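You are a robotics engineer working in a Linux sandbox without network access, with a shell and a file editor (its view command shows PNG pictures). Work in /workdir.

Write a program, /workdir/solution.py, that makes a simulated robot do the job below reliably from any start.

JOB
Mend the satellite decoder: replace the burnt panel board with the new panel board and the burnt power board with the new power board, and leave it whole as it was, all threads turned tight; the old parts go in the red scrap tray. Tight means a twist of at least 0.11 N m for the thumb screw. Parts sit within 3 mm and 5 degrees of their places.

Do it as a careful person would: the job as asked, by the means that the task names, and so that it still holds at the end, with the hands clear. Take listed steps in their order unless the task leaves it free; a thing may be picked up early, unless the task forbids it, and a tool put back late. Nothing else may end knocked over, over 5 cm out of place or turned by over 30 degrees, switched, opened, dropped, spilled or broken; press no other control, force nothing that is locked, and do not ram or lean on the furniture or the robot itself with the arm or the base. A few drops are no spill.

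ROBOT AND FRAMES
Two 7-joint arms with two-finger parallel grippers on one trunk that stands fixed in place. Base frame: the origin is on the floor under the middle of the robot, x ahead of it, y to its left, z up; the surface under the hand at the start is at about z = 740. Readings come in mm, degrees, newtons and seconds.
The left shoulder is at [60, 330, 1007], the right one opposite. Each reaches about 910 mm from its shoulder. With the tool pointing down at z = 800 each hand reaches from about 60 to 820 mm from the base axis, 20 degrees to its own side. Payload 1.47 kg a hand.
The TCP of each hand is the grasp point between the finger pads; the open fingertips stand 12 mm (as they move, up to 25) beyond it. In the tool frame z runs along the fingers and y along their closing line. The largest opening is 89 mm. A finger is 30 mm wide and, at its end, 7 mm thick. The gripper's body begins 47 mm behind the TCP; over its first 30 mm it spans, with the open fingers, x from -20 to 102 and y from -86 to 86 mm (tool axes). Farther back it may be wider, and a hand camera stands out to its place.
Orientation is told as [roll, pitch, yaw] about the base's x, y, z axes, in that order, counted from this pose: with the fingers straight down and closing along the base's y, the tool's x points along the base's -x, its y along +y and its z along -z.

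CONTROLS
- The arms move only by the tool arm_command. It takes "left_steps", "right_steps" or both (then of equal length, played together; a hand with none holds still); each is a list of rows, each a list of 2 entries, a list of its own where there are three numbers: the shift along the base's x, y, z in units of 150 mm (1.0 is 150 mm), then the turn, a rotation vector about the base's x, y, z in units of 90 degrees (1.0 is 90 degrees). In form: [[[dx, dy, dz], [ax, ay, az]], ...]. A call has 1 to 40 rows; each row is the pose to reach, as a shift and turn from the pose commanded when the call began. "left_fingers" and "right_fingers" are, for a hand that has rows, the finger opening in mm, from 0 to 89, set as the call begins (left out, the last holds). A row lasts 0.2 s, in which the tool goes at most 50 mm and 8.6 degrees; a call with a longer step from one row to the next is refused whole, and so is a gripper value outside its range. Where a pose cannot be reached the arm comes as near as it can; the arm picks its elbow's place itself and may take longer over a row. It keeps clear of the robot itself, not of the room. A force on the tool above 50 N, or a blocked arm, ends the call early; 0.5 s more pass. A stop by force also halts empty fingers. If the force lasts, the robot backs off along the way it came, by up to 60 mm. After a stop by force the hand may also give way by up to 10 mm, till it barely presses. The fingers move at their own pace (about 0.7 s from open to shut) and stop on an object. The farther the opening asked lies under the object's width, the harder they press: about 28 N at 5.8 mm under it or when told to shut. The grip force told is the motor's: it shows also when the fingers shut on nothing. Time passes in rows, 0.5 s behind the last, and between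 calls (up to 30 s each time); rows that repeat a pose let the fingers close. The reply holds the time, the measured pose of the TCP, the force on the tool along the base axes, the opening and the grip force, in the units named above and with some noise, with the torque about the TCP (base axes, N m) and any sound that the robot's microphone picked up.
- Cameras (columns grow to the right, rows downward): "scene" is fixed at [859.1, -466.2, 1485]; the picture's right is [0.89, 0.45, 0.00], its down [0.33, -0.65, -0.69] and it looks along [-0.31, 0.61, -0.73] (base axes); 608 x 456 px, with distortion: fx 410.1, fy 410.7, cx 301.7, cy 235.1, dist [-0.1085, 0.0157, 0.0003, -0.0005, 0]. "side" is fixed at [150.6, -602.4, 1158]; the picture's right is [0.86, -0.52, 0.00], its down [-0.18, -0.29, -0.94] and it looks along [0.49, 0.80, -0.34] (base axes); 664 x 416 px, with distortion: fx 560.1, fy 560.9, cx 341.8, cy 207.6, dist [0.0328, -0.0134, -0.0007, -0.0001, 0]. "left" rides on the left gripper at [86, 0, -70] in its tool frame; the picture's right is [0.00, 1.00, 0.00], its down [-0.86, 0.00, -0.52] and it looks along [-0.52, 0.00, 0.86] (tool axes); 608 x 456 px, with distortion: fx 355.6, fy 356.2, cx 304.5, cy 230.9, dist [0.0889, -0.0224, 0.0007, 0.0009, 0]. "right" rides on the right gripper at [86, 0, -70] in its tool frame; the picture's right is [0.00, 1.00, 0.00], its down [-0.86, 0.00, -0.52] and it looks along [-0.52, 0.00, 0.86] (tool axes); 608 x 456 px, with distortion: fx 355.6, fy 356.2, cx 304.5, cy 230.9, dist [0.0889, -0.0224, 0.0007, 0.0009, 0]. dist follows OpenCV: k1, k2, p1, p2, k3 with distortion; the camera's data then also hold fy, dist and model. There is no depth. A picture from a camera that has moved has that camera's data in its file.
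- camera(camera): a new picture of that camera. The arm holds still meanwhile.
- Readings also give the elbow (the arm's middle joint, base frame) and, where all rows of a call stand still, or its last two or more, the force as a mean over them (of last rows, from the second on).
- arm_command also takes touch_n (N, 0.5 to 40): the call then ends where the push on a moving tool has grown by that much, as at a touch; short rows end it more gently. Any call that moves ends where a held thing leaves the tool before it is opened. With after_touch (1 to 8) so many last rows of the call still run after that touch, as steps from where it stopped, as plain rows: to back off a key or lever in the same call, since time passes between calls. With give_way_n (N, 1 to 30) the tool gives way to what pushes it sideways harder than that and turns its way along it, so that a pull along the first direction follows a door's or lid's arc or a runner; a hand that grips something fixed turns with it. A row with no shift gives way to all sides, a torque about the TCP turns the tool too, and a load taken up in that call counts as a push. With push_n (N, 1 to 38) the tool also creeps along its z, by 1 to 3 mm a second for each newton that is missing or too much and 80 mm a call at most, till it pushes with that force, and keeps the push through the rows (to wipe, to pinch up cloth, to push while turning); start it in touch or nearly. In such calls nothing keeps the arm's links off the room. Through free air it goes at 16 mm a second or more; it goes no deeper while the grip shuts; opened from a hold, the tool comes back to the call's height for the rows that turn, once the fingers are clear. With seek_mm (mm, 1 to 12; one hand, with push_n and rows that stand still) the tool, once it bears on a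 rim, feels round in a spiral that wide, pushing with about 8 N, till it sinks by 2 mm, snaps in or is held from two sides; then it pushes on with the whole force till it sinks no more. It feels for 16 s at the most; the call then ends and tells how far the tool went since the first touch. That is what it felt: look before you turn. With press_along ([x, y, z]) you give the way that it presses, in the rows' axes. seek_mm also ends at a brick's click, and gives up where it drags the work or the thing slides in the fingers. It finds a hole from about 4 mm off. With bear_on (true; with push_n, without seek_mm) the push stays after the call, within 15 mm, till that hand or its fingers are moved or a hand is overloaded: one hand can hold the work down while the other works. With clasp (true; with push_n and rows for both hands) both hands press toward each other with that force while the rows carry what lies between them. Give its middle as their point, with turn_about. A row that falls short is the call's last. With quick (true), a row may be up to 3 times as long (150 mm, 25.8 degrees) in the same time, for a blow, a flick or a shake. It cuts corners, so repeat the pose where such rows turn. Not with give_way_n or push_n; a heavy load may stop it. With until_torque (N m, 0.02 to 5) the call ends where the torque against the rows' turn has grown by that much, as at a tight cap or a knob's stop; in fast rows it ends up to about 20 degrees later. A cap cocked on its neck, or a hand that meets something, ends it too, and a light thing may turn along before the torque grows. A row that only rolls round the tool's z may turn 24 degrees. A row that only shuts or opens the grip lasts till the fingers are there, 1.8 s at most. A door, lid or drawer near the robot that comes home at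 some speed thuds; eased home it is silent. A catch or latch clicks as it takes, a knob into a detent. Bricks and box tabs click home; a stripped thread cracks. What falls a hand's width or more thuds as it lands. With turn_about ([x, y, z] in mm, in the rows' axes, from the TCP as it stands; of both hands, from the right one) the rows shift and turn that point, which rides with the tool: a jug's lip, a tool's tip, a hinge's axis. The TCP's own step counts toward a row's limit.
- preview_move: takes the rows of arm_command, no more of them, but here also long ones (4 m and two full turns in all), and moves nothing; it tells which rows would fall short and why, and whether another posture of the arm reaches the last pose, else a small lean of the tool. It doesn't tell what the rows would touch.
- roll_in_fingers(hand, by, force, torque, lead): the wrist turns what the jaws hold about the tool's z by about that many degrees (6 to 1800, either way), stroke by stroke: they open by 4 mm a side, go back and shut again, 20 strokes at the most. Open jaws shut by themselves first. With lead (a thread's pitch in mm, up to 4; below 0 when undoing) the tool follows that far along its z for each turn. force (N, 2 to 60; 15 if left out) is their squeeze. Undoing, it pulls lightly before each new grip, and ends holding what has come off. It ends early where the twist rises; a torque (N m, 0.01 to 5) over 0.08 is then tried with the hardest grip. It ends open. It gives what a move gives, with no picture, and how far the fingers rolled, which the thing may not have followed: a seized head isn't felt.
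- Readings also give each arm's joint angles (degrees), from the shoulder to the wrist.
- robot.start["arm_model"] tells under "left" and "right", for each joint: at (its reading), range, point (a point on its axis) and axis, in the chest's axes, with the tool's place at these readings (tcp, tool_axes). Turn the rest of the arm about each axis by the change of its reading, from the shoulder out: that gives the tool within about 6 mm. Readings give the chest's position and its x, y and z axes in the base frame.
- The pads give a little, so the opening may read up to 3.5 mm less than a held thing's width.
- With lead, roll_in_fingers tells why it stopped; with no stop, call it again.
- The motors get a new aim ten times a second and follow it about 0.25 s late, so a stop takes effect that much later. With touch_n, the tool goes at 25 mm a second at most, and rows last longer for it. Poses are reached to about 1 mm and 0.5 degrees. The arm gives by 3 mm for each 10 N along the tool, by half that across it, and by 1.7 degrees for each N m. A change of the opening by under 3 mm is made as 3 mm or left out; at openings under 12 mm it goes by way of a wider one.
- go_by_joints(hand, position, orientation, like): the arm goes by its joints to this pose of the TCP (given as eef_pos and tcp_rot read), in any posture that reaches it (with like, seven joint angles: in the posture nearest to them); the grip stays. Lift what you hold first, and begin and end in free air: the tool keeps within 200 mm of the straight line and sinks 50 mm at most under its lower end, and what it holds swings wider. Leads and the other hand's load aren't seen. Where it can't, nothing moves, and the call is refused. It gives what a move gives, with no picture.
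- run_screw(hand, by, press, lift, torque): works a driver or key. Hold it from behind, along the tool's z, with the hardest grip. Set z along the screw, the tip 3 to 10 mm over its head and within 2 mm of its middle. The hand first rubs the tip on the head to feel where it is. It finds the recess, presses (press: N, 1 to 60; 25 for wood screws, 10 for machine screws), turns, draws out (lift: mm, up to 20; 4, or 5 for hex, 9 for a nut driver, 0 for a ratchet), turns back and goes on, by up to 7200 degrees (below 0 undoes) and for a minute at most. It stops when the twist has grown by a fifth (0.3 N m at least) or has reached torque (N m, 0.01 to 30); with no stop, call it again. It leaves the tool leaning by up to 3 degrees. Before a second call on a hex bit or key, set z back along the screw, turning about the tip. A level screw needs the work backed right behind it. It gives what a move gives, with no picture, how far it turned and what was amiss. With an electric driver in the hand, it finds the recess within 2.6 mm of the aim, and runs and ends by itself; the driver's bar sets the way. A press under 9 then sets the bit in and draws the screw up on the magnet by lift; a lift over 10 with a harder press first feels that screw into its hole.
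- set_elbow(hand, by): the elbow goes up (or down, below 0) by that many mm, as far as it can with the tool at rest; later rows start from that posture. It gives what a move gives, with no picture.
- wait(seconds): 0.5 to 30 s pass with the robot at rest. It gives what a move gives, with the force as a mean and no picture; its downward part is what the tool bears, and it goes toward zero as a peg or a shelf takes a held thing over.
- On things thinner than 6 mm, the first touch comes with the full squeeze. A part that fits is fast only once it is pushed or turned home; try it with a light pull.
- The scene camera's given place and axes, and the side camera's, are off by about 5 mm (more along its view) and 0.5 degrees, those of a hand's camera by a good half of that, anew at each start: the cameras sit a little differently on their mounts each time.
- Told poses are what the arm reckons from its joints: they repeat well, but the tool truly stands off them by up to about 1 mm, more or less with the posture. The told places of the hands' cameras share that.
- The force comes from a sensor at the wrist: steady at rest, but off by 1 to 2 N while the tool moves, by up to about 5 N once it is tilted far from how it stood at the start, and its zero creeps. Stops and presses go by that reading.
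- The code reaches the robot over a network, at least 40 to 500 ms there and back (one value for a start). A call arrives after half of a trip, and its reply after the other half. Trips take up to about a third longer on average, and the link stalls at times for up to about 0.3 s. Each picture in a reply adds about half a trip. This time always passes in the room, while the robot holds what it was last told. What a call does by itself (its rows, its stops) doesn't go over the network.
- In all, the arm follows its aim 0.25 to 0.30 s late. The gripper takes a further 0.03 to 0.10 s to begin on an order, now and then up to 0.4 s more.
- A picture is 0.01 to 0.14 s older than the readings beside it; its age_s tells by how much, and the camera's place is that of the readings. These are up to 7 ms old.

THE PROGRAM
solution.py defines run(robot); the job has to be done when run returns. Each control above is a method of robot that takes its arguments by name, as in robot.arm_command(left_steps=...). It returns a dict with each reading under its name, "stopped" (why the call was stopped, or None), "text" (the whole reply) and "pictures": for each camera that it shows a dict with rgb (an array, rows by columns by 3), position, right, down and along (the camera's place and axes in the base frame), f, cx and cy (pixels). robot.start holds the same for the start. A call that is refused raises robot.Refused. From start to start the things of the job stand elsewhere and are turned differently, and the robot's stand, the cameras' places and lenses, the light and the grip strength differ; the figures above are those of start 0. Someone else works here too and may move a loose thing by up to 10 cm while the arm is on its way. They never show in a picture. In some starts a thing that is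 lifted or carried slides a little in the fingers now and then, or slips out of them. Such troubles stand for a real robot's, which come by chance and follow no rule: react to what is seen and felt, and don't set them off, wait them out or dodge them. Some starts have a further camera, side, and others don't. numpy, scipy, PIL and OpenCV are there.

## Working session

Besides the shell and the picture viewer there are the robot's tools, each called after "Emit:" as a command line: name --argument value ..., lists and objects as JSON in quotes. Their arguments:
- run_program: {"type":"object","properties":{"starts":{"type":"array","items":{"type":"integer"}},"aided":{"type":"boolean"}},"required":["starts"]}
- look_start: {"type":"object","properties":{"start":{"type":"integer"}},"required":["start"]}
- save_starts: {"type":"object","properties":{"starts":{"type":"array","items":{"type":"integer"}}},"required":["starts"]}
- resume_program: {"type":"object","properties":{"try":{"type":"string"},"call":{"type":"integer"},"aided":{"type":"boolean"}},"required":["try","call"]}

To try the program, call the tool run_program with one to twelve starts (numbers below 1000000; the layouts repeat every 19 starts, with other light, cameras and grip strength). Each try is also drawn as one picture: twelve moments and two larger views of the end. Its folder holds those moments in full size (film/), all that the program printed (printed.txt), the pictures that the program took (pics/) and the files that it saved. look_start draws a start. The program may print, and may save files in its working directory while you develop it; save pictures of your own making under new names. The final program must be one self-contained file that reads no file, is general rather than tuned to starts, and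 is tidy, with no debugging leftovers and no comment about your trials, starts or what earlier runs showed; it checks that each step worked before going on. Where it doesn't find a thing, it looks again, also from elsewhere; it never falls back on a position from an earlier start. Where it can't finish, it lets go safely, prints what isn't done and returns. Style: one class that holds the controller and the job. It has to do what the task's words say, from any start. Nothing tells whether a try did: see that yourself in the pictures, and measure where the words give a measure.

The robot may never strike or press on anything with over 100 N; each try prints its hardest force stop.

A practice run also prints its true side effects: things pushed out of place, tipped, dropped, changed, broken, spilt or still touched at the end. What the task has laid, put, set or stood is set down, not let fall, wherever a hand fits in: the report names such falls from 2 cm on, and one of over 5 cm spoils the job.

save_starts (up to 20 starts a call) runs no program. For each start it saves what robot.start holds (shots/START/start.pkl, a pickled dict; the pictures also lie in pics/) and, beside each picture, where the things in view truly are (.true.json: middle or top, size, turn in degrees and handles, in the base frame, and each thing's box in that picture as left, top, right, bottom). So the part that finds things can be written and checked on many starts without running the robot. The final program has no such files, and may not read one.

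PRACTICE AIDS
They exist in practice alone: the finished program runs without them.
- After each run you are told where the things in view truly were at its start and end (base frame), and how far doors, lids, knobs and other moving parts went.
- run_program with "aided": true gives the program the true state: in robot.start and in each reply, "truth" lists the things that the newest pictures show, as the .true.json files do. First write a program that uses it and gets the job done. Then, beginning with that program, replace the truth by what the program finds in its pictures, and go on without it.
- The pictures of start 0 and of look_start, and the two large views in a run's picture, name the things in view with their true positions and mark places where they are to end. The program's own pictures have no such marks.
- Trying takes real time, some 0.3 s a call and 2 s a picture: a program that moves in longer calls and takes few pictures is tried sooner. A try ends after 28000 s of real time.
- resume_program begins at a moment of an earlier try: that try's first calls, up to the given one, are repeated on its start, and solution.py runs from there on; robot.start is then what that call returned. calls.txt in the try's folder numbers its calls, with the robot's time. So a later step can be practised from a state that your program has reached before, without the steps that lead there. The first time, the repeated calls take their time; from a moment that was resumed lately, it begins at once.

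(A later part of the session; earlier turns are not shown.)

View /workdir/v/e.png

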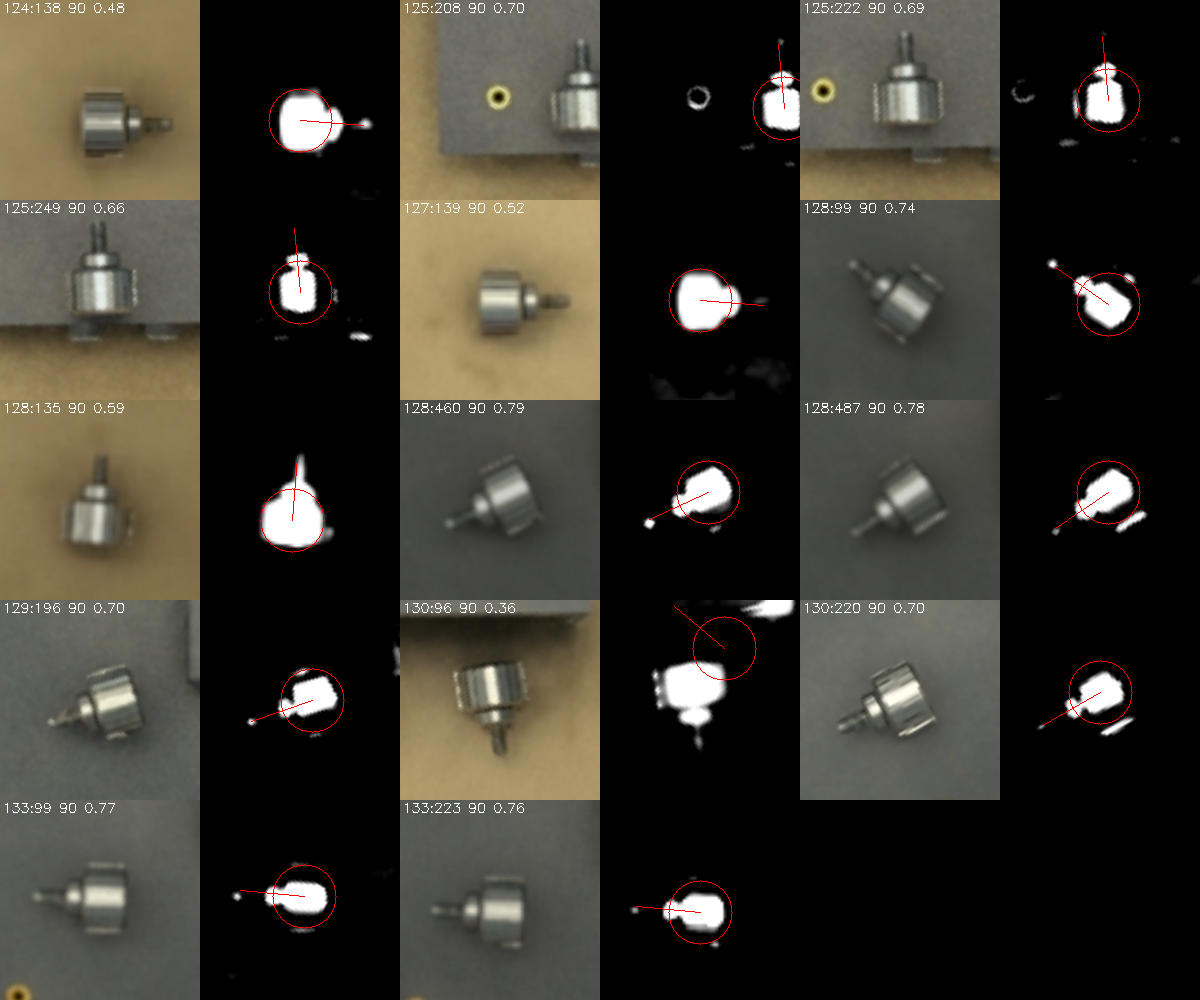

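```bash
cd /workdir && ls && wc src/* && cat src/a_head.py src/b_vision.py
```

```text
build.py
dev
list_truth.py
pics
runs
shots
solution.py
src
src_023
src_028
src_031
src_037
src_041
src_050
src_060
src_064
start0
v
  277  1776 12454 src/a_head.py
  484  3531 26850 src/b_vision.py
   59   306  2623 src/c_arm.py
  875  5089 46405 src/d_job.py
 1695 10702 88332 total
"""Mend the satellite decoder: open it, change its two burnt boards and close it again.

Lengths are in mm, angles in degrees, forces in newtons. A pose is a 4 x 4 matrix.
"""
from itertools import islice, product
from types import SimpleNamespace

import cv2
import numpy as np
from scipy import ndimage
from scipy.spatial.transform import Rotation

TABLE = 740.0
TABLE_EDGE = 230  # the table is sure to reach this near to the robot
TIP = 24.3  # how far the shut fingers reach beyond the tool's point
HANDS = ("left", "right")
OTHER = {"left": "right", "right": "left"}
SIDE = {"left": 1, "right": -1}


# ---------------------------------------------------------------- poses

def shift(x=0.0, y=0.0, z=0.0):
    pose = np.eye(4)
    pose[:3, 3] = x, y, z
    return pose


def turn(x=0.0, y=0.0, z=0.0):
    """The turn by a rotation vector."""
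    pose = np.eye(4)
    pose[:3, :3] = cv2.Rodrigues(np.radians([x, y, z]).astype(float))[0]
    return pose


def turn_of(pose):
    return Rotation.from_matrix(pose[:3, :3]).as_rotvec(degrees=True)


def yaw_of(pose):
    return np.degrees(np.arctan2(pose[1, 0], pose[0, 0]))


def wrap(angle):
    return (angle + 180) % 360 - 180


def apply(pose, points):
    return np.asarray(points, float) @ pose[:3, :3].T + pose[:3, 3]


def unit(vectors):
    return vectors / np.linalg.norm(vectors, axis=-1, keepdims=True)


def on_table(x, y, yaw):
    return shift(x, y, TABLE) @ turn(z=yaw)


def axes_of(pose):
    return shift(*-pose[:3, 3]) @ pose


def at_least(height, pose):
    return shift(z=max(height - pose[2, 3], 0)) @ pose


def close(a, b, distance, angle):
    return length(a[:3, 3] - b[:3, 3]) < distance and length(turn_of(inverse(a) @ b)) < angle


def poses_between(start, goal, pace):
    """Poses on a straight line to the goal, turning about the vertical and tilting at even rates."""
    way, change = (goal - start)[:3, 3], axes_of(goal @ inverse(start))
    yaw = wrap(2 * np.degrees(np.arctan2(*Rotation.from_matrix(change[:3, :3]).as_quat()[2:])))
    tilt = turn_of(turn(z=-yaw) @ change)
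    count = int(max(length(way) / pace, length([yaw, *tilt]) / 8)) + 1
    return [shift(*start[:3, 3] + k * way) @ turn(z=k * yaw) @ turn(*k * tilt) @ axes_of(start)
            for k in np.arange(1, count + 1) / count]


def require(condition, complaint):
    if not condition:
        raise RuntimeError(complaint)


inverse = np.linalg.inv
length = np.linalg.norm
DOWN = turn(y=180)


# ---------------------------------------------------------------- the parts

# Colour of each surface, and how sure it is to be brighter (+) or darker (-) than its neighbours.
# "any" hides what is behind it and is not measured itself.
PAINTS = {
    "table": ((196, 172, 120), 0.03),
    "grey": ((86, 88, 90), 0.0),
    "green": ((45, 110, 50), 0.0),
    "yellow": ((170, 140, 45), 0.0),
    "blue": ((45, 70, 140), 0.0),
    "red": ((165, 50, 42), 0.0),
    "brown": ((98, 85, 60), 0.0),
    "white": ((190, 188, 180), 0.3),
    "dark": ((40, 40, 40), -0.5),
    "slot": ((40, 41, 42), -0.5),
    "steel": ((120, 120, 120), 0.0),
    "any": ((90, 90, 90), 0.0),
}
PAINT = {name: index for index, name in enumerate(PAINTS)}


def shape(*boxes):
    """A body made of boxes (paint, x0, x1, y0, y1, z0, z1), with points along its edges."""
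    low = np.array([np.minimum(box[1::2], box[2::2]) for box in boxes], float)
    high = np.array([np.maximum(box[1::2], box[2::2]) for box in boxes], float)
    paint = np.array([PAINT[box[0]] for box in boxes])
    corners = np.array([list(product(*zip(a, b))) for a, b in zip(low, high)])
    rows = []
    for k, axis in product(np.flatnonzero(paint != PAINT["any"]), range(3)):
        size, way = high[k, axis] - low[k, axis], np.eye(3)[axis]
        count = 1 if paint[k] == PAINT["slot"] else int(np.clip(size / 2.5, 3, 2.5 * size ** 0.5))
        for corner in corners[k][corners[k][:, axis] == low[k, axis]]:
            rows += [(*corner + way * size * (n + 1) / (count + 1), *way, size) for n in range(count)]
    rows = np.reshape(rows, (-1, 7))
    return SimpleNamespace(boxes=boxes, low=low, high=high, paint=paint, corners=corners,
                           points=rows[:, :3], ways=rows[:, 3:6], sizes=rows[:, 6])


def both_sides(paint, x0, x1, *rest):
    return (paint, x0, x1, *rest), (paint, -x0, -x1, *rest)


# The decoder's frame: the origin lies on the table under the vent, y points to the screws' side.
SHELL = (("grey", -109.7, 109.7, -71, 69.7, 3, 5),
         *both_sides("grey", 108, 110, -71, 69.7, 3, 24),
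         ("grey", -109.7, 109.7, 67.3, 69.8, 3, 44.4),
         ("grey", -113.6, 113.6, -75.3, -70.9, 4, 47),
         ("any", -118, 118, -79, 74, 0, 4.9))
BASE = shape(*SHELL,
             *both_sides("any", 91, 105, 52, 66, 5, 45),
             *both_sides("grey", 56, 66.5, -51, -41, 5, 29),
             ("green", -3.5, 91.5, -30.5, 54.5, 8.6, 10.1),
             ("white", 28.3, 71.7, 24.3, 49.7, 20.1, 20.2),
             ("white", 27.9, 52.1, -26, -16, 30.7, 30.8))
# Stand-offs and capacitors in the decoder (x, y, top): too small to measure, but they can be in a finger's way.
STUDS = shape(*[("any", x - 3.5, x + 3.5, y - 3.5, y + 3.5, 5, top) for x, y, top in (
    (-86, 0, 21), (-86, 36, 15), (-24, 0, 15), (-24, 36, 21), (16, -13, 18), (48, 0, 18), (68, -8, 16), (81, 19, 18))])
COVER = shape(("grey", -114, 114, -69.7, 73.9, 45, 47),
              *both_sides("grey", 112, 114, -69.7, 73.9, 10, 47),
              ("grey", -50, 50, -20, 20, 47, 59),
              *[("slot", x - 1.15, x + 1.15, -14.15, 14.15, 59, 59.1) for x in range(-42, 43, 6)],
              *both_sides("any", 88, 108, 49, 69, 47, 66))
DECODER = shape(*SHELL, *COVER.boxes)
PANEL = shape(("green", -62.5, 62.5, -0.8, 0.8, -14, 14),
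              ("any", -31.5, 5.5, -7.8, -0.8, -8, 8),
              ("any", 9, 52, -7, -0.8, -7.5, 6))
CAPACITORS = ((-26, 9.3), (-19.2, -15.2), (23.5, -3), (22.3, -15.7))
POWER = shape(("yellow", -35, 35, -22.5, 22.5, 0, 1.6),
              ("dark", -11.7, 11.9, -7.7, 7.7, 1.6, 23.6),
              ("any", -8.5, 8.5, -11.5, 11.5, 4, 21),
              *[("any", x - 4, x + 4, y - 4, y + 4, 1.6, 13.6) for x, y in CAPACITORS])
PLUG = shape(("blue", -12, 12, -30, 6, 18.6, 20.6),
             ("blue", -12, 12, -6, 6, 9, 18.6),
             ("blue", -12, 12, -30, -28, 13, 18.6),
             ("blue", -12, 12, -22, -20, 13, 18.6),
             ("any", -9, 9, -1.5, 1.5, 0, 9))
TRAY = shape(("red", -97, 97, -67, 67, 0, 3),
             *both_sides("red", 97, 99.6, -69.6, 69.6, 0, 27.8),
             *[("red", -99.6, 99.6, 67 * side, 69.6 * side, 0, 27.8) for side in (1, -1)])
TRAY_FLOOR = shape(("red", -88, 88, -58, 58, 0, 4))
TOO_LOW = shape(("any", 0, 1000, -1000, 1000, -50, 2))  # fingertips get no hold this near to the table
# A thumb screw's frame: x runs from the middle of its head to its tip; z is up when it lies on its side.
SCREW = shape(("steel", -6, 6, -8, 8, -8, 8), ("steel", 6, 16, -2, 2, -2, 2))
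HOLES = ((-98, 59), (98, 59))
SCREW_TOP, VENT_TOP = 61, 59


def repainted(body, paint, place=(0, 0, 0)):
    """The boxes of a body in one paint, moved to a place."""
    return [(paint, *np.add(box[1:], np.repeat(place, 2))) for box in body.boxes]


def grip_at(pose, width, opening, shut=0, cost=0, lean=np.eye(4)):
    """A pose of the tool on a part, the part's width there, and how far the fingers open and shut.

    lean: how the tool has to lean so that the part comes to lie flat when it is laid aside.
    """
    return SimpleNamespace(pose=pose, width=width, opening=opening, shut=shut, cost=cost, lean=lean)


def grips_from_above(place, yaw, *fingers):
    return [grip_at(shift(*place) @ turn(z=yaw + half) @ DOWN, *fingers) for half in (0, 180)]


def part(name, body, grips=(), seat=(0, 0, 0), entry=0, rests=(np.eye(4),), marks=(), mark_size=1, route=(),
         level=False):
    """A thing of the job.

    seat: its place in the decoder. entry: how far above that it first can touch.
    rests: the ways it can lie. marks: spots of strong contrast that tell its two ends apart.
    route: places in the decoder's frame by which it is carried, to keep it over the bare table where that can be.
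    level: whether it is sure to stand flat on the table.
    """
    return SimpleNamespace(name=name, shape=body, paint=body.boxes[0][0], grips=grips, seat=shift(*seat),
                           entry=entry, rests=rests, marks=np.reshape(marks, (-1, 3)), mark_size=mark_size,
                           route=route, level=level, pose=None, view=None, inside=False, grip=None, in_hand=None)


def panel_board(name, paint, *route):
    grips = []
    for roll, x in product((0, -25, 25, 180, 155, 205), (0, -40, 40)):
        grips += [grip_at(turn(x=roll) @ shift(x, 0, 33.2) @ turn(z=half) @ DOWN, 2.6, 18 if roll else 13,
                          cost=abs(x) + 60 * bool(roll), lean=turn(x=35)) for half in (0, 180)]
    for face, end in product((0, 180), repeat=2):
        side = turn(z=face) @ turn(y=end)
        grips += [grip_at(side @ shift(x, 19) @ turn(x=90), 28.2, 38, 23, abs(x - 47)) for x in (8, 20, 32, 45, 55)]
        grips += [grip_at(side @ turn(x=roll) @ shift(x, 20.5) @ turn(x=90), 28.2, 33, 23,
                          50 + abs(x - 47) / 3 + 4 * abs(roll)) for x, roll in product(range(-66, 67, 11), (-8, 0, 8))]
    grips.append(grip_at(shift(-13, -25.7) @ turn(y=180) @ turn(x=-90), 14, 22, 8))  # by the display
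    pads = ((5.1, -6.2), (55.2, -1.4), (46.5, -1.3), (40, -8), (35.4, 7.3), (35.8, -7.4), (-5.8, -1.5), (-39.5, 3.7))
    marks = [(x, 0.8, z) for x, z in pads] + list(product((-27, -19, -11), [-7.8], (-5.5, 5.5)))
    return part(name, shape(repainted(PANEL, paint)[0], *PANEL.boxes[1:]), grips,
                (0, -46, 25.8), 18, [turn(x=roll) for roll in (90, -90, 0)], marks, 2, route)


def power_board(name, paint, *route):
    by_the_transformer = grips_from_above((0, 0, 39), 90, 24, 36)
    by_the_ends = [grip_at(turn(z=end) @ turn(y=roll) @ shift(z=13) @ DOWN, 70, 84, 65, 3 * roll, turn(y=50))
                   for end, roll in product((90, -90), range(60, 200, 10))]
    plate, core = repainted(POWER, paint)[0], repainted(POWER, "grey" if paint == "brown" else "dark")[1]
    return part(name, shape(plate, core, *POWER.boxes[2:]), by_the_transformer + by_the_ends, (-55, 18.2, 15.2), 6,
                marks=[(-19.2, -15.2, 4), (-19.2, -15.2, 9), (-26, -7.3, 3)], mark_size=3.5, route=route)


def vented(name, body):
    return part(name, body, grips_from_above((0, 0, 73), 0, 40, 64), (0.3, 0.6, 0), 4,
                marks=[(-94, 55, 50), (94, 55, 50)], mark_size=7, level=body is DECODER)


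def link_plug():
    grips = grips_from_above((0, -2, 36), 90, 24, 36)
    for side, roll in product(range(0, 360, 90), (25, 50, 75, 100, 130, 160)):
        width, places = (24, (-12, -26, 0)) if side % 180 else (36, (-12,))
        tool = turn(z=side) @ turn(y=roll) @ shift(-3, 0, max(21.5, 15 + roll / 15)) @ DOWN
        grips += [grip_at(shift(0, y, 16) @ tool, width, width + 9, 0, 150 + roll + abs(y + 12), turn(y=min(roll, 65)))
                  for y in places]
    return part("link plug", PLUG, grips, (39.8, -21, 22.5), 8.5, [turn(x=21), turn(y=90)])


def thumb_screw():
    across = [grip_at(shift(x, 0, 19) @ turn(z=half) @ DOWN, 16, 27, cost=5 * abs(x))
              for x, half in product((0, -10, 10), (0, 180))]
    lengthwise = [grip for y in (-10, 10) for grip in grips_from_above((5, y, 18), 90, 22.5, 32, 0, 100)]
    head_down = [grip_at(turn(x=roll) @ turn(y=90) @ shift(-11, 0, 21) @ DOWN, 16, 27, lean=turn(y=65))
                 for roll in range(0, 360, 30)]
    from_behind = grip_at(shift(-2, 0, -6.5) @ turn(z=180) @ turn(y=65) @ DOWN @ shift(15, 0, -TIP), 16, 27)
    return part("thumb screw", SCREW, [*across, *lengthwise, *head_down, from_behind])


def grips_at(item, pose):
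    """The grips of an item that come from above, more or less, when it lies like this."""
    return [grip for grip in item.grips if (pose @ grip.pose)[2, 2] < -0.68]


def corners_of(item, pose):
    return apply(pose, item.shape.corners.reshape(-1, 3))


def middle_of(item, pose):
    corners = corners_of(item, pose)
    return (corners.min(0) + corners.max(0)) / 2


def floating(item, pose, height):
    """The pose, moved up or down till the item's lowest point is that high over the table."""
    return shift(z=TABLE + height - corners_of(item, pose)[:, 2].min()) @ pose


# ---------------------------------------------------------------- measuring

# How far a fit may shift and turn a thing, along and about three axes.
FIXED = (1e-4,) * 6
FLAT = (20, 20, 0.03, 0.02, 0.02, 10)
MEASURED = (0.01,) * 6
KNOWN = (0.5, 0.5, 0.3, 0.1, 0.1, 0.2)
BRUSHED = (1.5, 1.5, 0.3, 0.1, 0.1, 1)
SETTLED = (1.5, 1.5, 1, 0.5, 0.5, 0.5)
NUDGED = (20, 20, 0.5, 0.2, 0.2, 10)
LOOSE = (20, 20, 3, 2, 2, 10)
FREE = (20, 20, 20, 15, 15, 15)
PINCHED = (5, 0.4, 5, 0.5, 5, 0.5)
SAME_ARM = (0.25, 0.25, 0.25, 0.025, 0.025, 0.025)
OTHER_ARM = (2, 2, 2, 0.3, 0.3, 0.3)
MOUNTED = (5, 5, 5, 0.4, 0.4, 0.4)
REACHES = (20, 14, 9, 6, 4, 2.5, 1.5, 1.5, 1.5)  # how far a fit looks for edges, stage by stage
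CAMERA = shift(86.3, 0, -70) @ turn(y=-31.1) @ turn(z=90)


def sight(point, distance, yaw, lean=0.0):
    """The pose of a tool whose camera sees a point from this distance, clear of the fingers."""
    return shift(*point) @ turn(z=yaw) @ turn(y=-lean) @ DOWN @ shift(*-apply(CAMERA, (0, -distance / 6, distance)))


def gripper(opening):
    """The gripper's body and its fingers in the tool frame, with a little to spare."""
    tip, inner = TIP - 12.3 * (opening / 89) ** 3, opening / 2 - 1
    boxes = [("any", -24, 104, -inner - 46, inner + 46, -130, -45)]
    for side in (1, -1):
        boxes += [("any", -17, 17, side * inner, side * (inner + 8), tip - 42, tip + 1),
                  ("any", -17, 17, side * inner, side * (inner + 14), tip - 42, tip - 7),
                  ("any", -19, 19, side * inner, side * (inner + 22), tip - 60, tip - 38),
                  ("any", -19, 19, side * inner, side * (inner + 36), tip - 75, tip - 48)]
    return shape(*boxes)


def white_balance(rgb):
    """Gains that take a camera's colour cast away, from a picture that shows mostly the table."""
    pixels = cv2.blur(rgb, (5, 5))[::6, ::6].reshape(-1, 3) + 1.0
    red, green, blue = pixels.T
    pixels = pixels[(red > 1.15 * blue) & (red > 0.95 * green) & (red < 1.6 * green) & (pixels.max(1) < 250)]
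    pixels = pixels[pixels[:, 1] >= np.median(pixels[:, 1])]
    gains = PAINTS["table"][0] / np.median(pixels / pixels[:, 1:2], 0)
    return gains / gains[1]


def view_of(picture, gains, mount, opening):
    eye = shift(*picture["position"])
< truncated lines 354-524 >
...ding

CELL = 3
SHINY = ("white", "steel")  # the paint that a screw shows on the cover, and elsewhere
CELLS = np.mgrid[150:880:CELL, -540:690:CELL].transpose(1, 2, 0).astype(float)


def painted(view, paint):
    """How surely each pixel of a view shows this paint, from 0 to 1."""
    red, green, blue = np.moveaxis(cv2.GaussianBlur(view.image, (0, 0), 1) + 2, 2, 0)
    warm, cool, light = np.log(red / green), np.log(blue / green), green / np.percentile(green, 80)
    if paint in SHINY:  # small things that are brighter than what they lie on; steel may be bluer instead
        scale = view.focal[0] / (view.eye[2, 3] - TABLE)
        small, large = (cv2.getStructuringElement(cv2.MORPH_ELLIPSE, [int(size * scale) | 1] * 2) for size in (9, 30))
        brighter, bluer = (tone - cv2.morphologyEx(cv2.morphologyEx(tone, cv2.MORPH_CLOSE, small), cv2.MORPH_OPEN, large)
                           for tone in (np.log(blue), cool - warm))
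        return np.clip(np.maximum(brighter, bluer * (paint == "steel")) / 0.15 - 0.5, 0, 1)
    masks = {"table": (np.abs(warm - 0.13) < 0.065) & (np.abs(cool + 0.37) < 0.11) & (light > 0.3),
             "grey": (np.abs(warm) < 0.1) & (np.abs(cool + 0.04) < 0.14) & (light < 1.1),
             "green": (warm < -0.25) & (cool < -0.25),
             "yellow": (np.abs(warm - 0.12) < 0.12) & (cool < -0.52),
             "blue": cool > 0.12,
             "red": warm > 0.55,
             "brown": (np.abs(warm - 0.24) < 0.21) & (warm - cool > 0.13) & (light < 0.62)}
    masks["mixed"] = ~masks["table"] & ~masks["red"]
    mask = masks[paint].astype(np.float32)
    if paint == "brown":  # only its specks of solder tell a burnt board from a shadow on the table
        specks = (blue > 1.2 * ndimage.grey_opening(blue, 7) + 6) & (cv2.blur(mask, (15, 15)) > 0.62)
        mask = ndimage.grey_closing(mask, 9) * np.where(ndimage.distance_transform_edt(~specks) < 18, 1, 0.45)
    return mask


def plan(views, paint, height):
    """A map of the table at a height: 1 where the views show the paint, -1 where not, 0 where unseen."""
    votes, seen = 0, 0
    for view in views:
        pixels = project(view, np.insert(CELLS, 2, TABLE + height, 2))[0]
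        votes += sample(view.open * (2 * painted(view, paint) - 1), pixels)
        seen += sample(view.open, pixels)
    return votes / np.maximum(seen, 1)


def area(body, pose, margin=0.0, cells=CELLS):
    """The cells of a map that lie under a body or within a margin of it."""
    corners = (apply(pose, body.corners.reshape(-1, 3))[:, :2] - cells[0, 0]) / CELL
    mask = np.zeros(cells.shape[:2], np.uint8)
    hull = cv2.convexHull(np.round(corners[:, ::-1]).astype(np.int32))
    cv2.polylines(cv2.fillConvexPoly(mask, hull, 1), [hull], True, 1, max(round(2 * margin / CELL), 1))
    return mask > 0


def mean_under(values, body, pose, inner=None, outer=0.0):
    """For a body put at each cell of a map, the map's mean under it, or between two margins round it."""
    reach = CELL * int((length(body.corners, axis=2).max() + length(pose[:2, 3]) + outer) / CELL + 1)
    cells = np.mgrid[-reach:reach + 1:CELL, -reach:reach + 1:CELL].transpose(1, 2, 0)
    stencil = area(body, pose, outer, cells)
    if inner is not None:
        stencil &= ~area(body, pose, inner, cells)
    return cv2.filter2D(values.astype(np.float32), -1, stencil / stencil.sum(), borderType=cv2.BORDER_REPLICATE)


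def candidates(views, item, elsewhere):
    """Poses at which a patch of the item's paint and size lies, the likeliest first."""
    found = []
    for rest in item.rests:
        middle = middle_of(item, rest)
        rest = floating(item, shift(*-middle) @ rest, 0)
        paint = np.where(elsewhere, -0.5, plan(views, item.paint, middle_of(item, rest)[2] - TABLE))
        poses = [turn(z=yaw) @ rest for yaw in range(0, 180, 6)]
        matches = np.array([mean_under(paint, item.shape, pose) - mean_under(paint, item.shape, pose, 3, 18)
                            for pose in poses])
        best = matches.max(0)
        for _ in range(3):
            cell = np.unravel_index(best.argmax(), best.shape)
            if best[cell] > 0.5:
                found.append((best[cell], shift(*CELLS[cell]) @ poses[matches.argmax(0)[cell]]))
            best[length(CELLS - CELLS[cell], axis=2) < 90] = 0
    return [pose for _, pose in sorted(found, key=lambda match: -match[0])]


def speckle(view, item, pose):
    """How much contrast the view shows at those of an item's marks that face it."""
    patch = np.array(list(product(np.linspace(-1, 1, 7), repeat=2))) * item.mark_size @ view.eye[:3, :2].T
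    marks, values = apply(pose, item.marks), [0.0]
    for mark in marks[cast(view.eye[:3, 3], marks, [model(shape(item.shape.boxes[0]), pose)])[1] > 0.999]:
        pixels = project(view, mark + patch)[0][None]
        if sample(view.open, pixels).min() > 0.99:
            values.append(np.log(sample(view.image, pixels)[0] + 5).std(0).max())
    return np.mean(values)


def perched(view, item, pose, scenery):
    """A pose on the table, or those higher up that look the same where something else stands there."""
    middle = middle_of(item, pose)
    if cast(middle + (0, 0, 100), middle[None], scenery)[1] == np.inf:
        return [pose]
    ray = view.eye[:3, 3] - middle
    return [shift(*ray * height / ray[2]) @ pose for height in (0, 8, 16, 28, 40)]


def recognise(views, item, poses, scenery=()):
    """The model that fits the views best, of those that start from these poses, either way round."""
    things, poses = [], [higher for pose in poses for higher in perched(views[0], item, pose, scenery)]
    for pose, yaw in product(poses, (0, 180)):
        middle = shift(*middle_of(item, pose))
        pose = middle @ turn(z=yaw) @ inverse(middle) @ pose
        loose = model(item.shape, pose, LOOSE if len(views) == 1 else FREE)
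        fit(views, [loose, *scenery])
        level = shift(*loose.pose[:2, 3], pose[2, 3]) @ turn(z=yaw_of(loose.pose @ inverse(pose))) @ axes_of(pose)
        flat = model(item.shape, level, FLAT)
        fit(views, [flat, *scenery], REACHES[4:])
        thing = flat if item.level or flat.score > loose.score - 0.05 else loose
        points = apply(thing.pose, item.shape.points)
        buried = np.mean(cast(points + (0, 0, 100), points, scenery)[1] < 0.99) > 0.3
        thing.score = 0 if buried else max(flat.score, loose.score)
        things.append(thing)
    best = max(thing.score for thing in things)
    return max((thing for thing in things if thing.score > best - 0.15),
               key=lambda thing: thing.score + 2 * np.mean([speckle(view, item, thing.pose) for view in views]))


def face_of(board):
    """Points on a board and just beside it, with weights that set the board's mean against its surroundings'."""
    low, high = board.shape.low[0], board.shape.high[0]
    rows = [[a - 6, *np.linspace(a + 3, b - 3, int((b - a) / 8)), b + 6] if b - a > 2 else [b]
            for a, b in zip(low, high)]
    points = np.array([point for point in product(*rows) if np.abs(point[:2]).max() > 15])  # parts hide the middle
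    on = ((points >= low) & (points <= high)).all(1)
    return points, np.where(on, 1 / on.sum(), -0.5 / (~on).sum())


def votes_for(views, paint, points, scenery):
    """Whether the views show a paint at these points, from -1 to 1; at most 0 where the scenery has that paint."""
    votes, seen = -0.5, 1
    for view in views:
        pixels = project(view, points)[0]
        behind, depth = np.reshape(cast(view.eye[:3, 3], points.reshape(-1, 3), scenery), (2, *pixels.shape[:2]))
        visible = sample(view.open, pixels) * (depth > 0.985)
        votes += visible * (np.where(behind == PAINT[paint], 1, 2) * sample(painted(view, paint), pixels) - 1)
        seen += visible
    return votes / seen


def strewn(views, board, near, scenery):
    """Poses round a point, however tilted, at which a board covers a patch of its paint in all the views."""
    space = np.mgrid[-120:120:CELL, -120:120:CELL, -3:87:CELL].transpose(1, 2, 3, 0) + (*near[:2], TABLE)
    votes = votes_for(views, board.paint, space.reshape(len(space), -1, 3), scenery).reshape(space.shape[:3])
    votes, (points, weights) = ndimage.gaussian_filter(votes, 0.7), face_of(board)

    def match(guesses):
        turned = Rotation.from_euler("xyz", guesses[:, 3:], degrees=True).as_matrix() @ apply(board.rests[0], points).T
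        cells = (turned + (guesses[:, :3] - space[0, 0, 0])[..., None]).swapaxes(0, 1) / CELL
        tilts = length(guesses[:, 3:5], axis=1)
        return ndimage.map_coordinates(votes, cells, order=1, cval=-0.5) @ weights - tilts / 600

    random = np.random.default_rng(0)
    places = random.choice(space.reshape(-1, 3)[np.argsort(votes, None)[-6000:]], 20000)
    guesses = np.c_[places, random.normal(0, (35, 15, 360), places.shape)]
    guesses = guesses[np.argsort(match(guesses))[-400:]]
    for scale in np.linspace(1.5, 0.2, 80):
        tries = guesses + scale * random.normal(0, (3, 3, 3, 8, 4, 3), guesses.shape)
        guesses = np.where((match(tries) > match(guesses))[:, None], tries, guesses)
    matches = match(guesses)
    for _ in range(3):
        *place, roll, pitch, yaw = guesses[matches.argmax()]
        matches[length(guesses[:, :3] - place, axis=1) < 25] -= 1
        yield shift(*place) @ turn(z=yaw) @ turn(y=pitch) @ turn(x=roll) @ board.rests[0]


def recognise_fallen(views, board, poses, scenery):
    """The model of a board, lying any way up, that best fits the views by its edges, its paint and its marks."""
    tilted, level = [*poses, *strewn(views, board, poses[0][:3, 3], scenery)], candidates(views, board, False)[:2]
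    flips, (points, weights) = [turn(*flip) for flip in 180 * np.eye(4, 3)], face_of(board)
    things = [model(board.shape, pose @ flip, FREE) for pose, flip in product(tilted, flips)]
    things += [model(board.shape, floating(board, pose @ flip, 0), FLAT) for pose, flip in product(level, flips)]
    for thing in things:
        fit(views, [thing, *scenery], REACHES[2:])
    votes = votes_for(views, board.paint, np.array([apply(thing.pose, points) for thing in things]), scenery)
    for thing, paint in zip(things, votes @ weights):
        marks = np.mean([speckle(view, board, thing.pose) for view in views])
        thing.score = (thing.score + paint) / 2 + marks - (0.15 if thing.slack is FREE else 0.1)
    return max(things, key=lambda thing: thing.score)


def tumbled(views, item, near):
    """Poses, any way up, at which a small part is as wide in every direction as the patch of its paint in each view."""
    around = np.mgrid[-120:120, -120:120, 15:16].reshape(3, 240, 240).T + (*near[:2], TABLE)
    ways, ends = [], []
    for view in views:
        patches = ndimage.label(sample(view.open * painted(view, item.paint), project(view, around)[0]) > 0.5)[0]
        rays = around[patches == np.bincount(patches.ravel(), patches.ravel() > 0).argmax()] - view.eye[:3, 3]
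        ahead = unit(rays.mean(0))
        for angle in range(0, 360, 20):
            aside = unit(np.cross(ahead, turn(z=angle)[:3, 0]))
            ways.append(aside - ahead * (rays @ aside / (rays @ ahead)).max())
            ends.append(ways[-1] @ view.eye[:3, 3])
    corners = item.shape.corners[item.shape.paint == PAINT[item.paint]].reshape(-1, 3)
    guesses = np.tile(np.eye(4), (20000, 1, 1))
    guesses[:, :3, :3] = Rotation.random(len(guesses), 0).as_matrix()
    places, misfits = np.linalg.lstsq(ways, (ends - (ways @ guesses[:, :3, :3] @ corners.T).max(2)).T, rcond=None)[:2]
    guesses[:, :3, 3] = places.T
    for _ in range(16):
        best = guesses[misfits.argmin()]
        misfits[length((guesses - best)[:, :3, :3], axis=(1, 2)) < 0.7] = np.inf
        yield best


def recognise_plug(views, plug, poses, scenery):
    things = [model(plug.shape, pose, FREE) for pose in (*poses, *tumbled(views, plug, poses[0][:3, 3]))]
    for thing in things:
        fit(views, [thing, *scenery], REACHES[3:])
    return max(things, key=lambda thing: thing.score)


def resting(cells, scenery):
    """Points a screw's radius above the table, or above the scenery on it, for a grid of places."""
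    points = np.insert(cells, 2, TABLE, 2).reshape(-1, 3)
    points[:, 2] += 108 - 100 * np.minimum(cast(points + (0, 0, 100), points, scenery)[1], 1)
    return points.reshape(*cells.shape[:2], 3)


def glints(views, scenery, elsewhere):
    """Points at which a patch of steel as big as a screw's head lies, the likeliest first."""
    points, head = resting(CELLS, scenery), shape(("steel", -3, 3, -3, 3, 0, 1))
    votes = np.where(points[..., 2] > TABLE + 40, *[votes_for(views, paint, points, scenery) for paint in SHINY])
    matches = (mean_under(votes, head, np.eye(4)) - mean_under(votes, head, np.eye(4), 9, 18)) * ~elsewhere
    while matches.max() > 0.4:
        cell = np.unravel_index(matches.argmax(), matches.shape)
        matches[length(CELLS - CELLS[cell], axis=2) < 25] = 0
        yield points[cell]


def screw_looks():
    """Poses of a screw, standing and lying, each with its outline and its shine from straight above, cell by mm."""
    cells = np.mgrid[-21:22, -21:22].transpose(1, 2, 0)
    yield shift(z=-2) @ turn(y=-90), np.clip(9.2 - length(cells, axis=2), 0, 1), length(cells, axis=2) < 7
    for yaw, tip in product(range(0, 360, 5), (17, 13)):
        x, y = np.moveaxis(cells @ turn(z=yaw)[:2, :2], 2, 0)
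        radius = np.interp(x, (-6.2, -5.2, 5.2, 6.2, 9, 10, tip, tip + 1), (0, 8.3, 8.3, 4.5, 4.5, 2, 2, 0)) + 1e-6
        outline = np.clip(np.minimum(radius - np.abs(y) + 0.5, radius), 0, 1)
        yield turn(z=yaw), outline, np.exp(-(2 * y / radius) ** 2) * np.interp(x, (5, 6.2, 8, 11), (1, 0.3, 0.9, 0.2))


def recognise_screw(view, point, scenery):
    """The pose of a screw near a point in a view from straight above; None if there is none."""
    points = np.insert(np.mgrid[-45:46, -45:46].transpose(1, 2, 0) + point[:2], 2, point[2], 2)
    picture, best, found = sample(cv2.GaussianBlur(view.image, (0, 0), 0.8), project(view, points)[0]), 0.3, None

    def total(values, weights):
        return cv2.filter2D(values.astype(float), -1, weights)[21:-21, 21:-21]

    for pose, outline, shine in screw_looks():
        window = 1.0 * ndimage.binary_dilation(outline, iterations=3)
        parts = [window, window * (outline - np.average(outline, weights=window)),
                 outline * (shine - np.average(shine, weights=outline))]
        mean, contrast, gleam = (total(picture, part / length(part)) for part in parts)
        spread = total(picture ** 2 + 60, window) - mean ** 2
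        explained = (contrast ** 2 + gleam * np.abs(gleam)).sum(2) / spread.sum(2)
        if explained.max() > best:
            place = np.unravel_index(explained.argmax(), explained.shape) + point[:2] - 24
            best, found = explained.max(), shift(*resting(place[None, None], scenery)[0, 0]) @ pose
    recognise_screw.best = best
    return found
```

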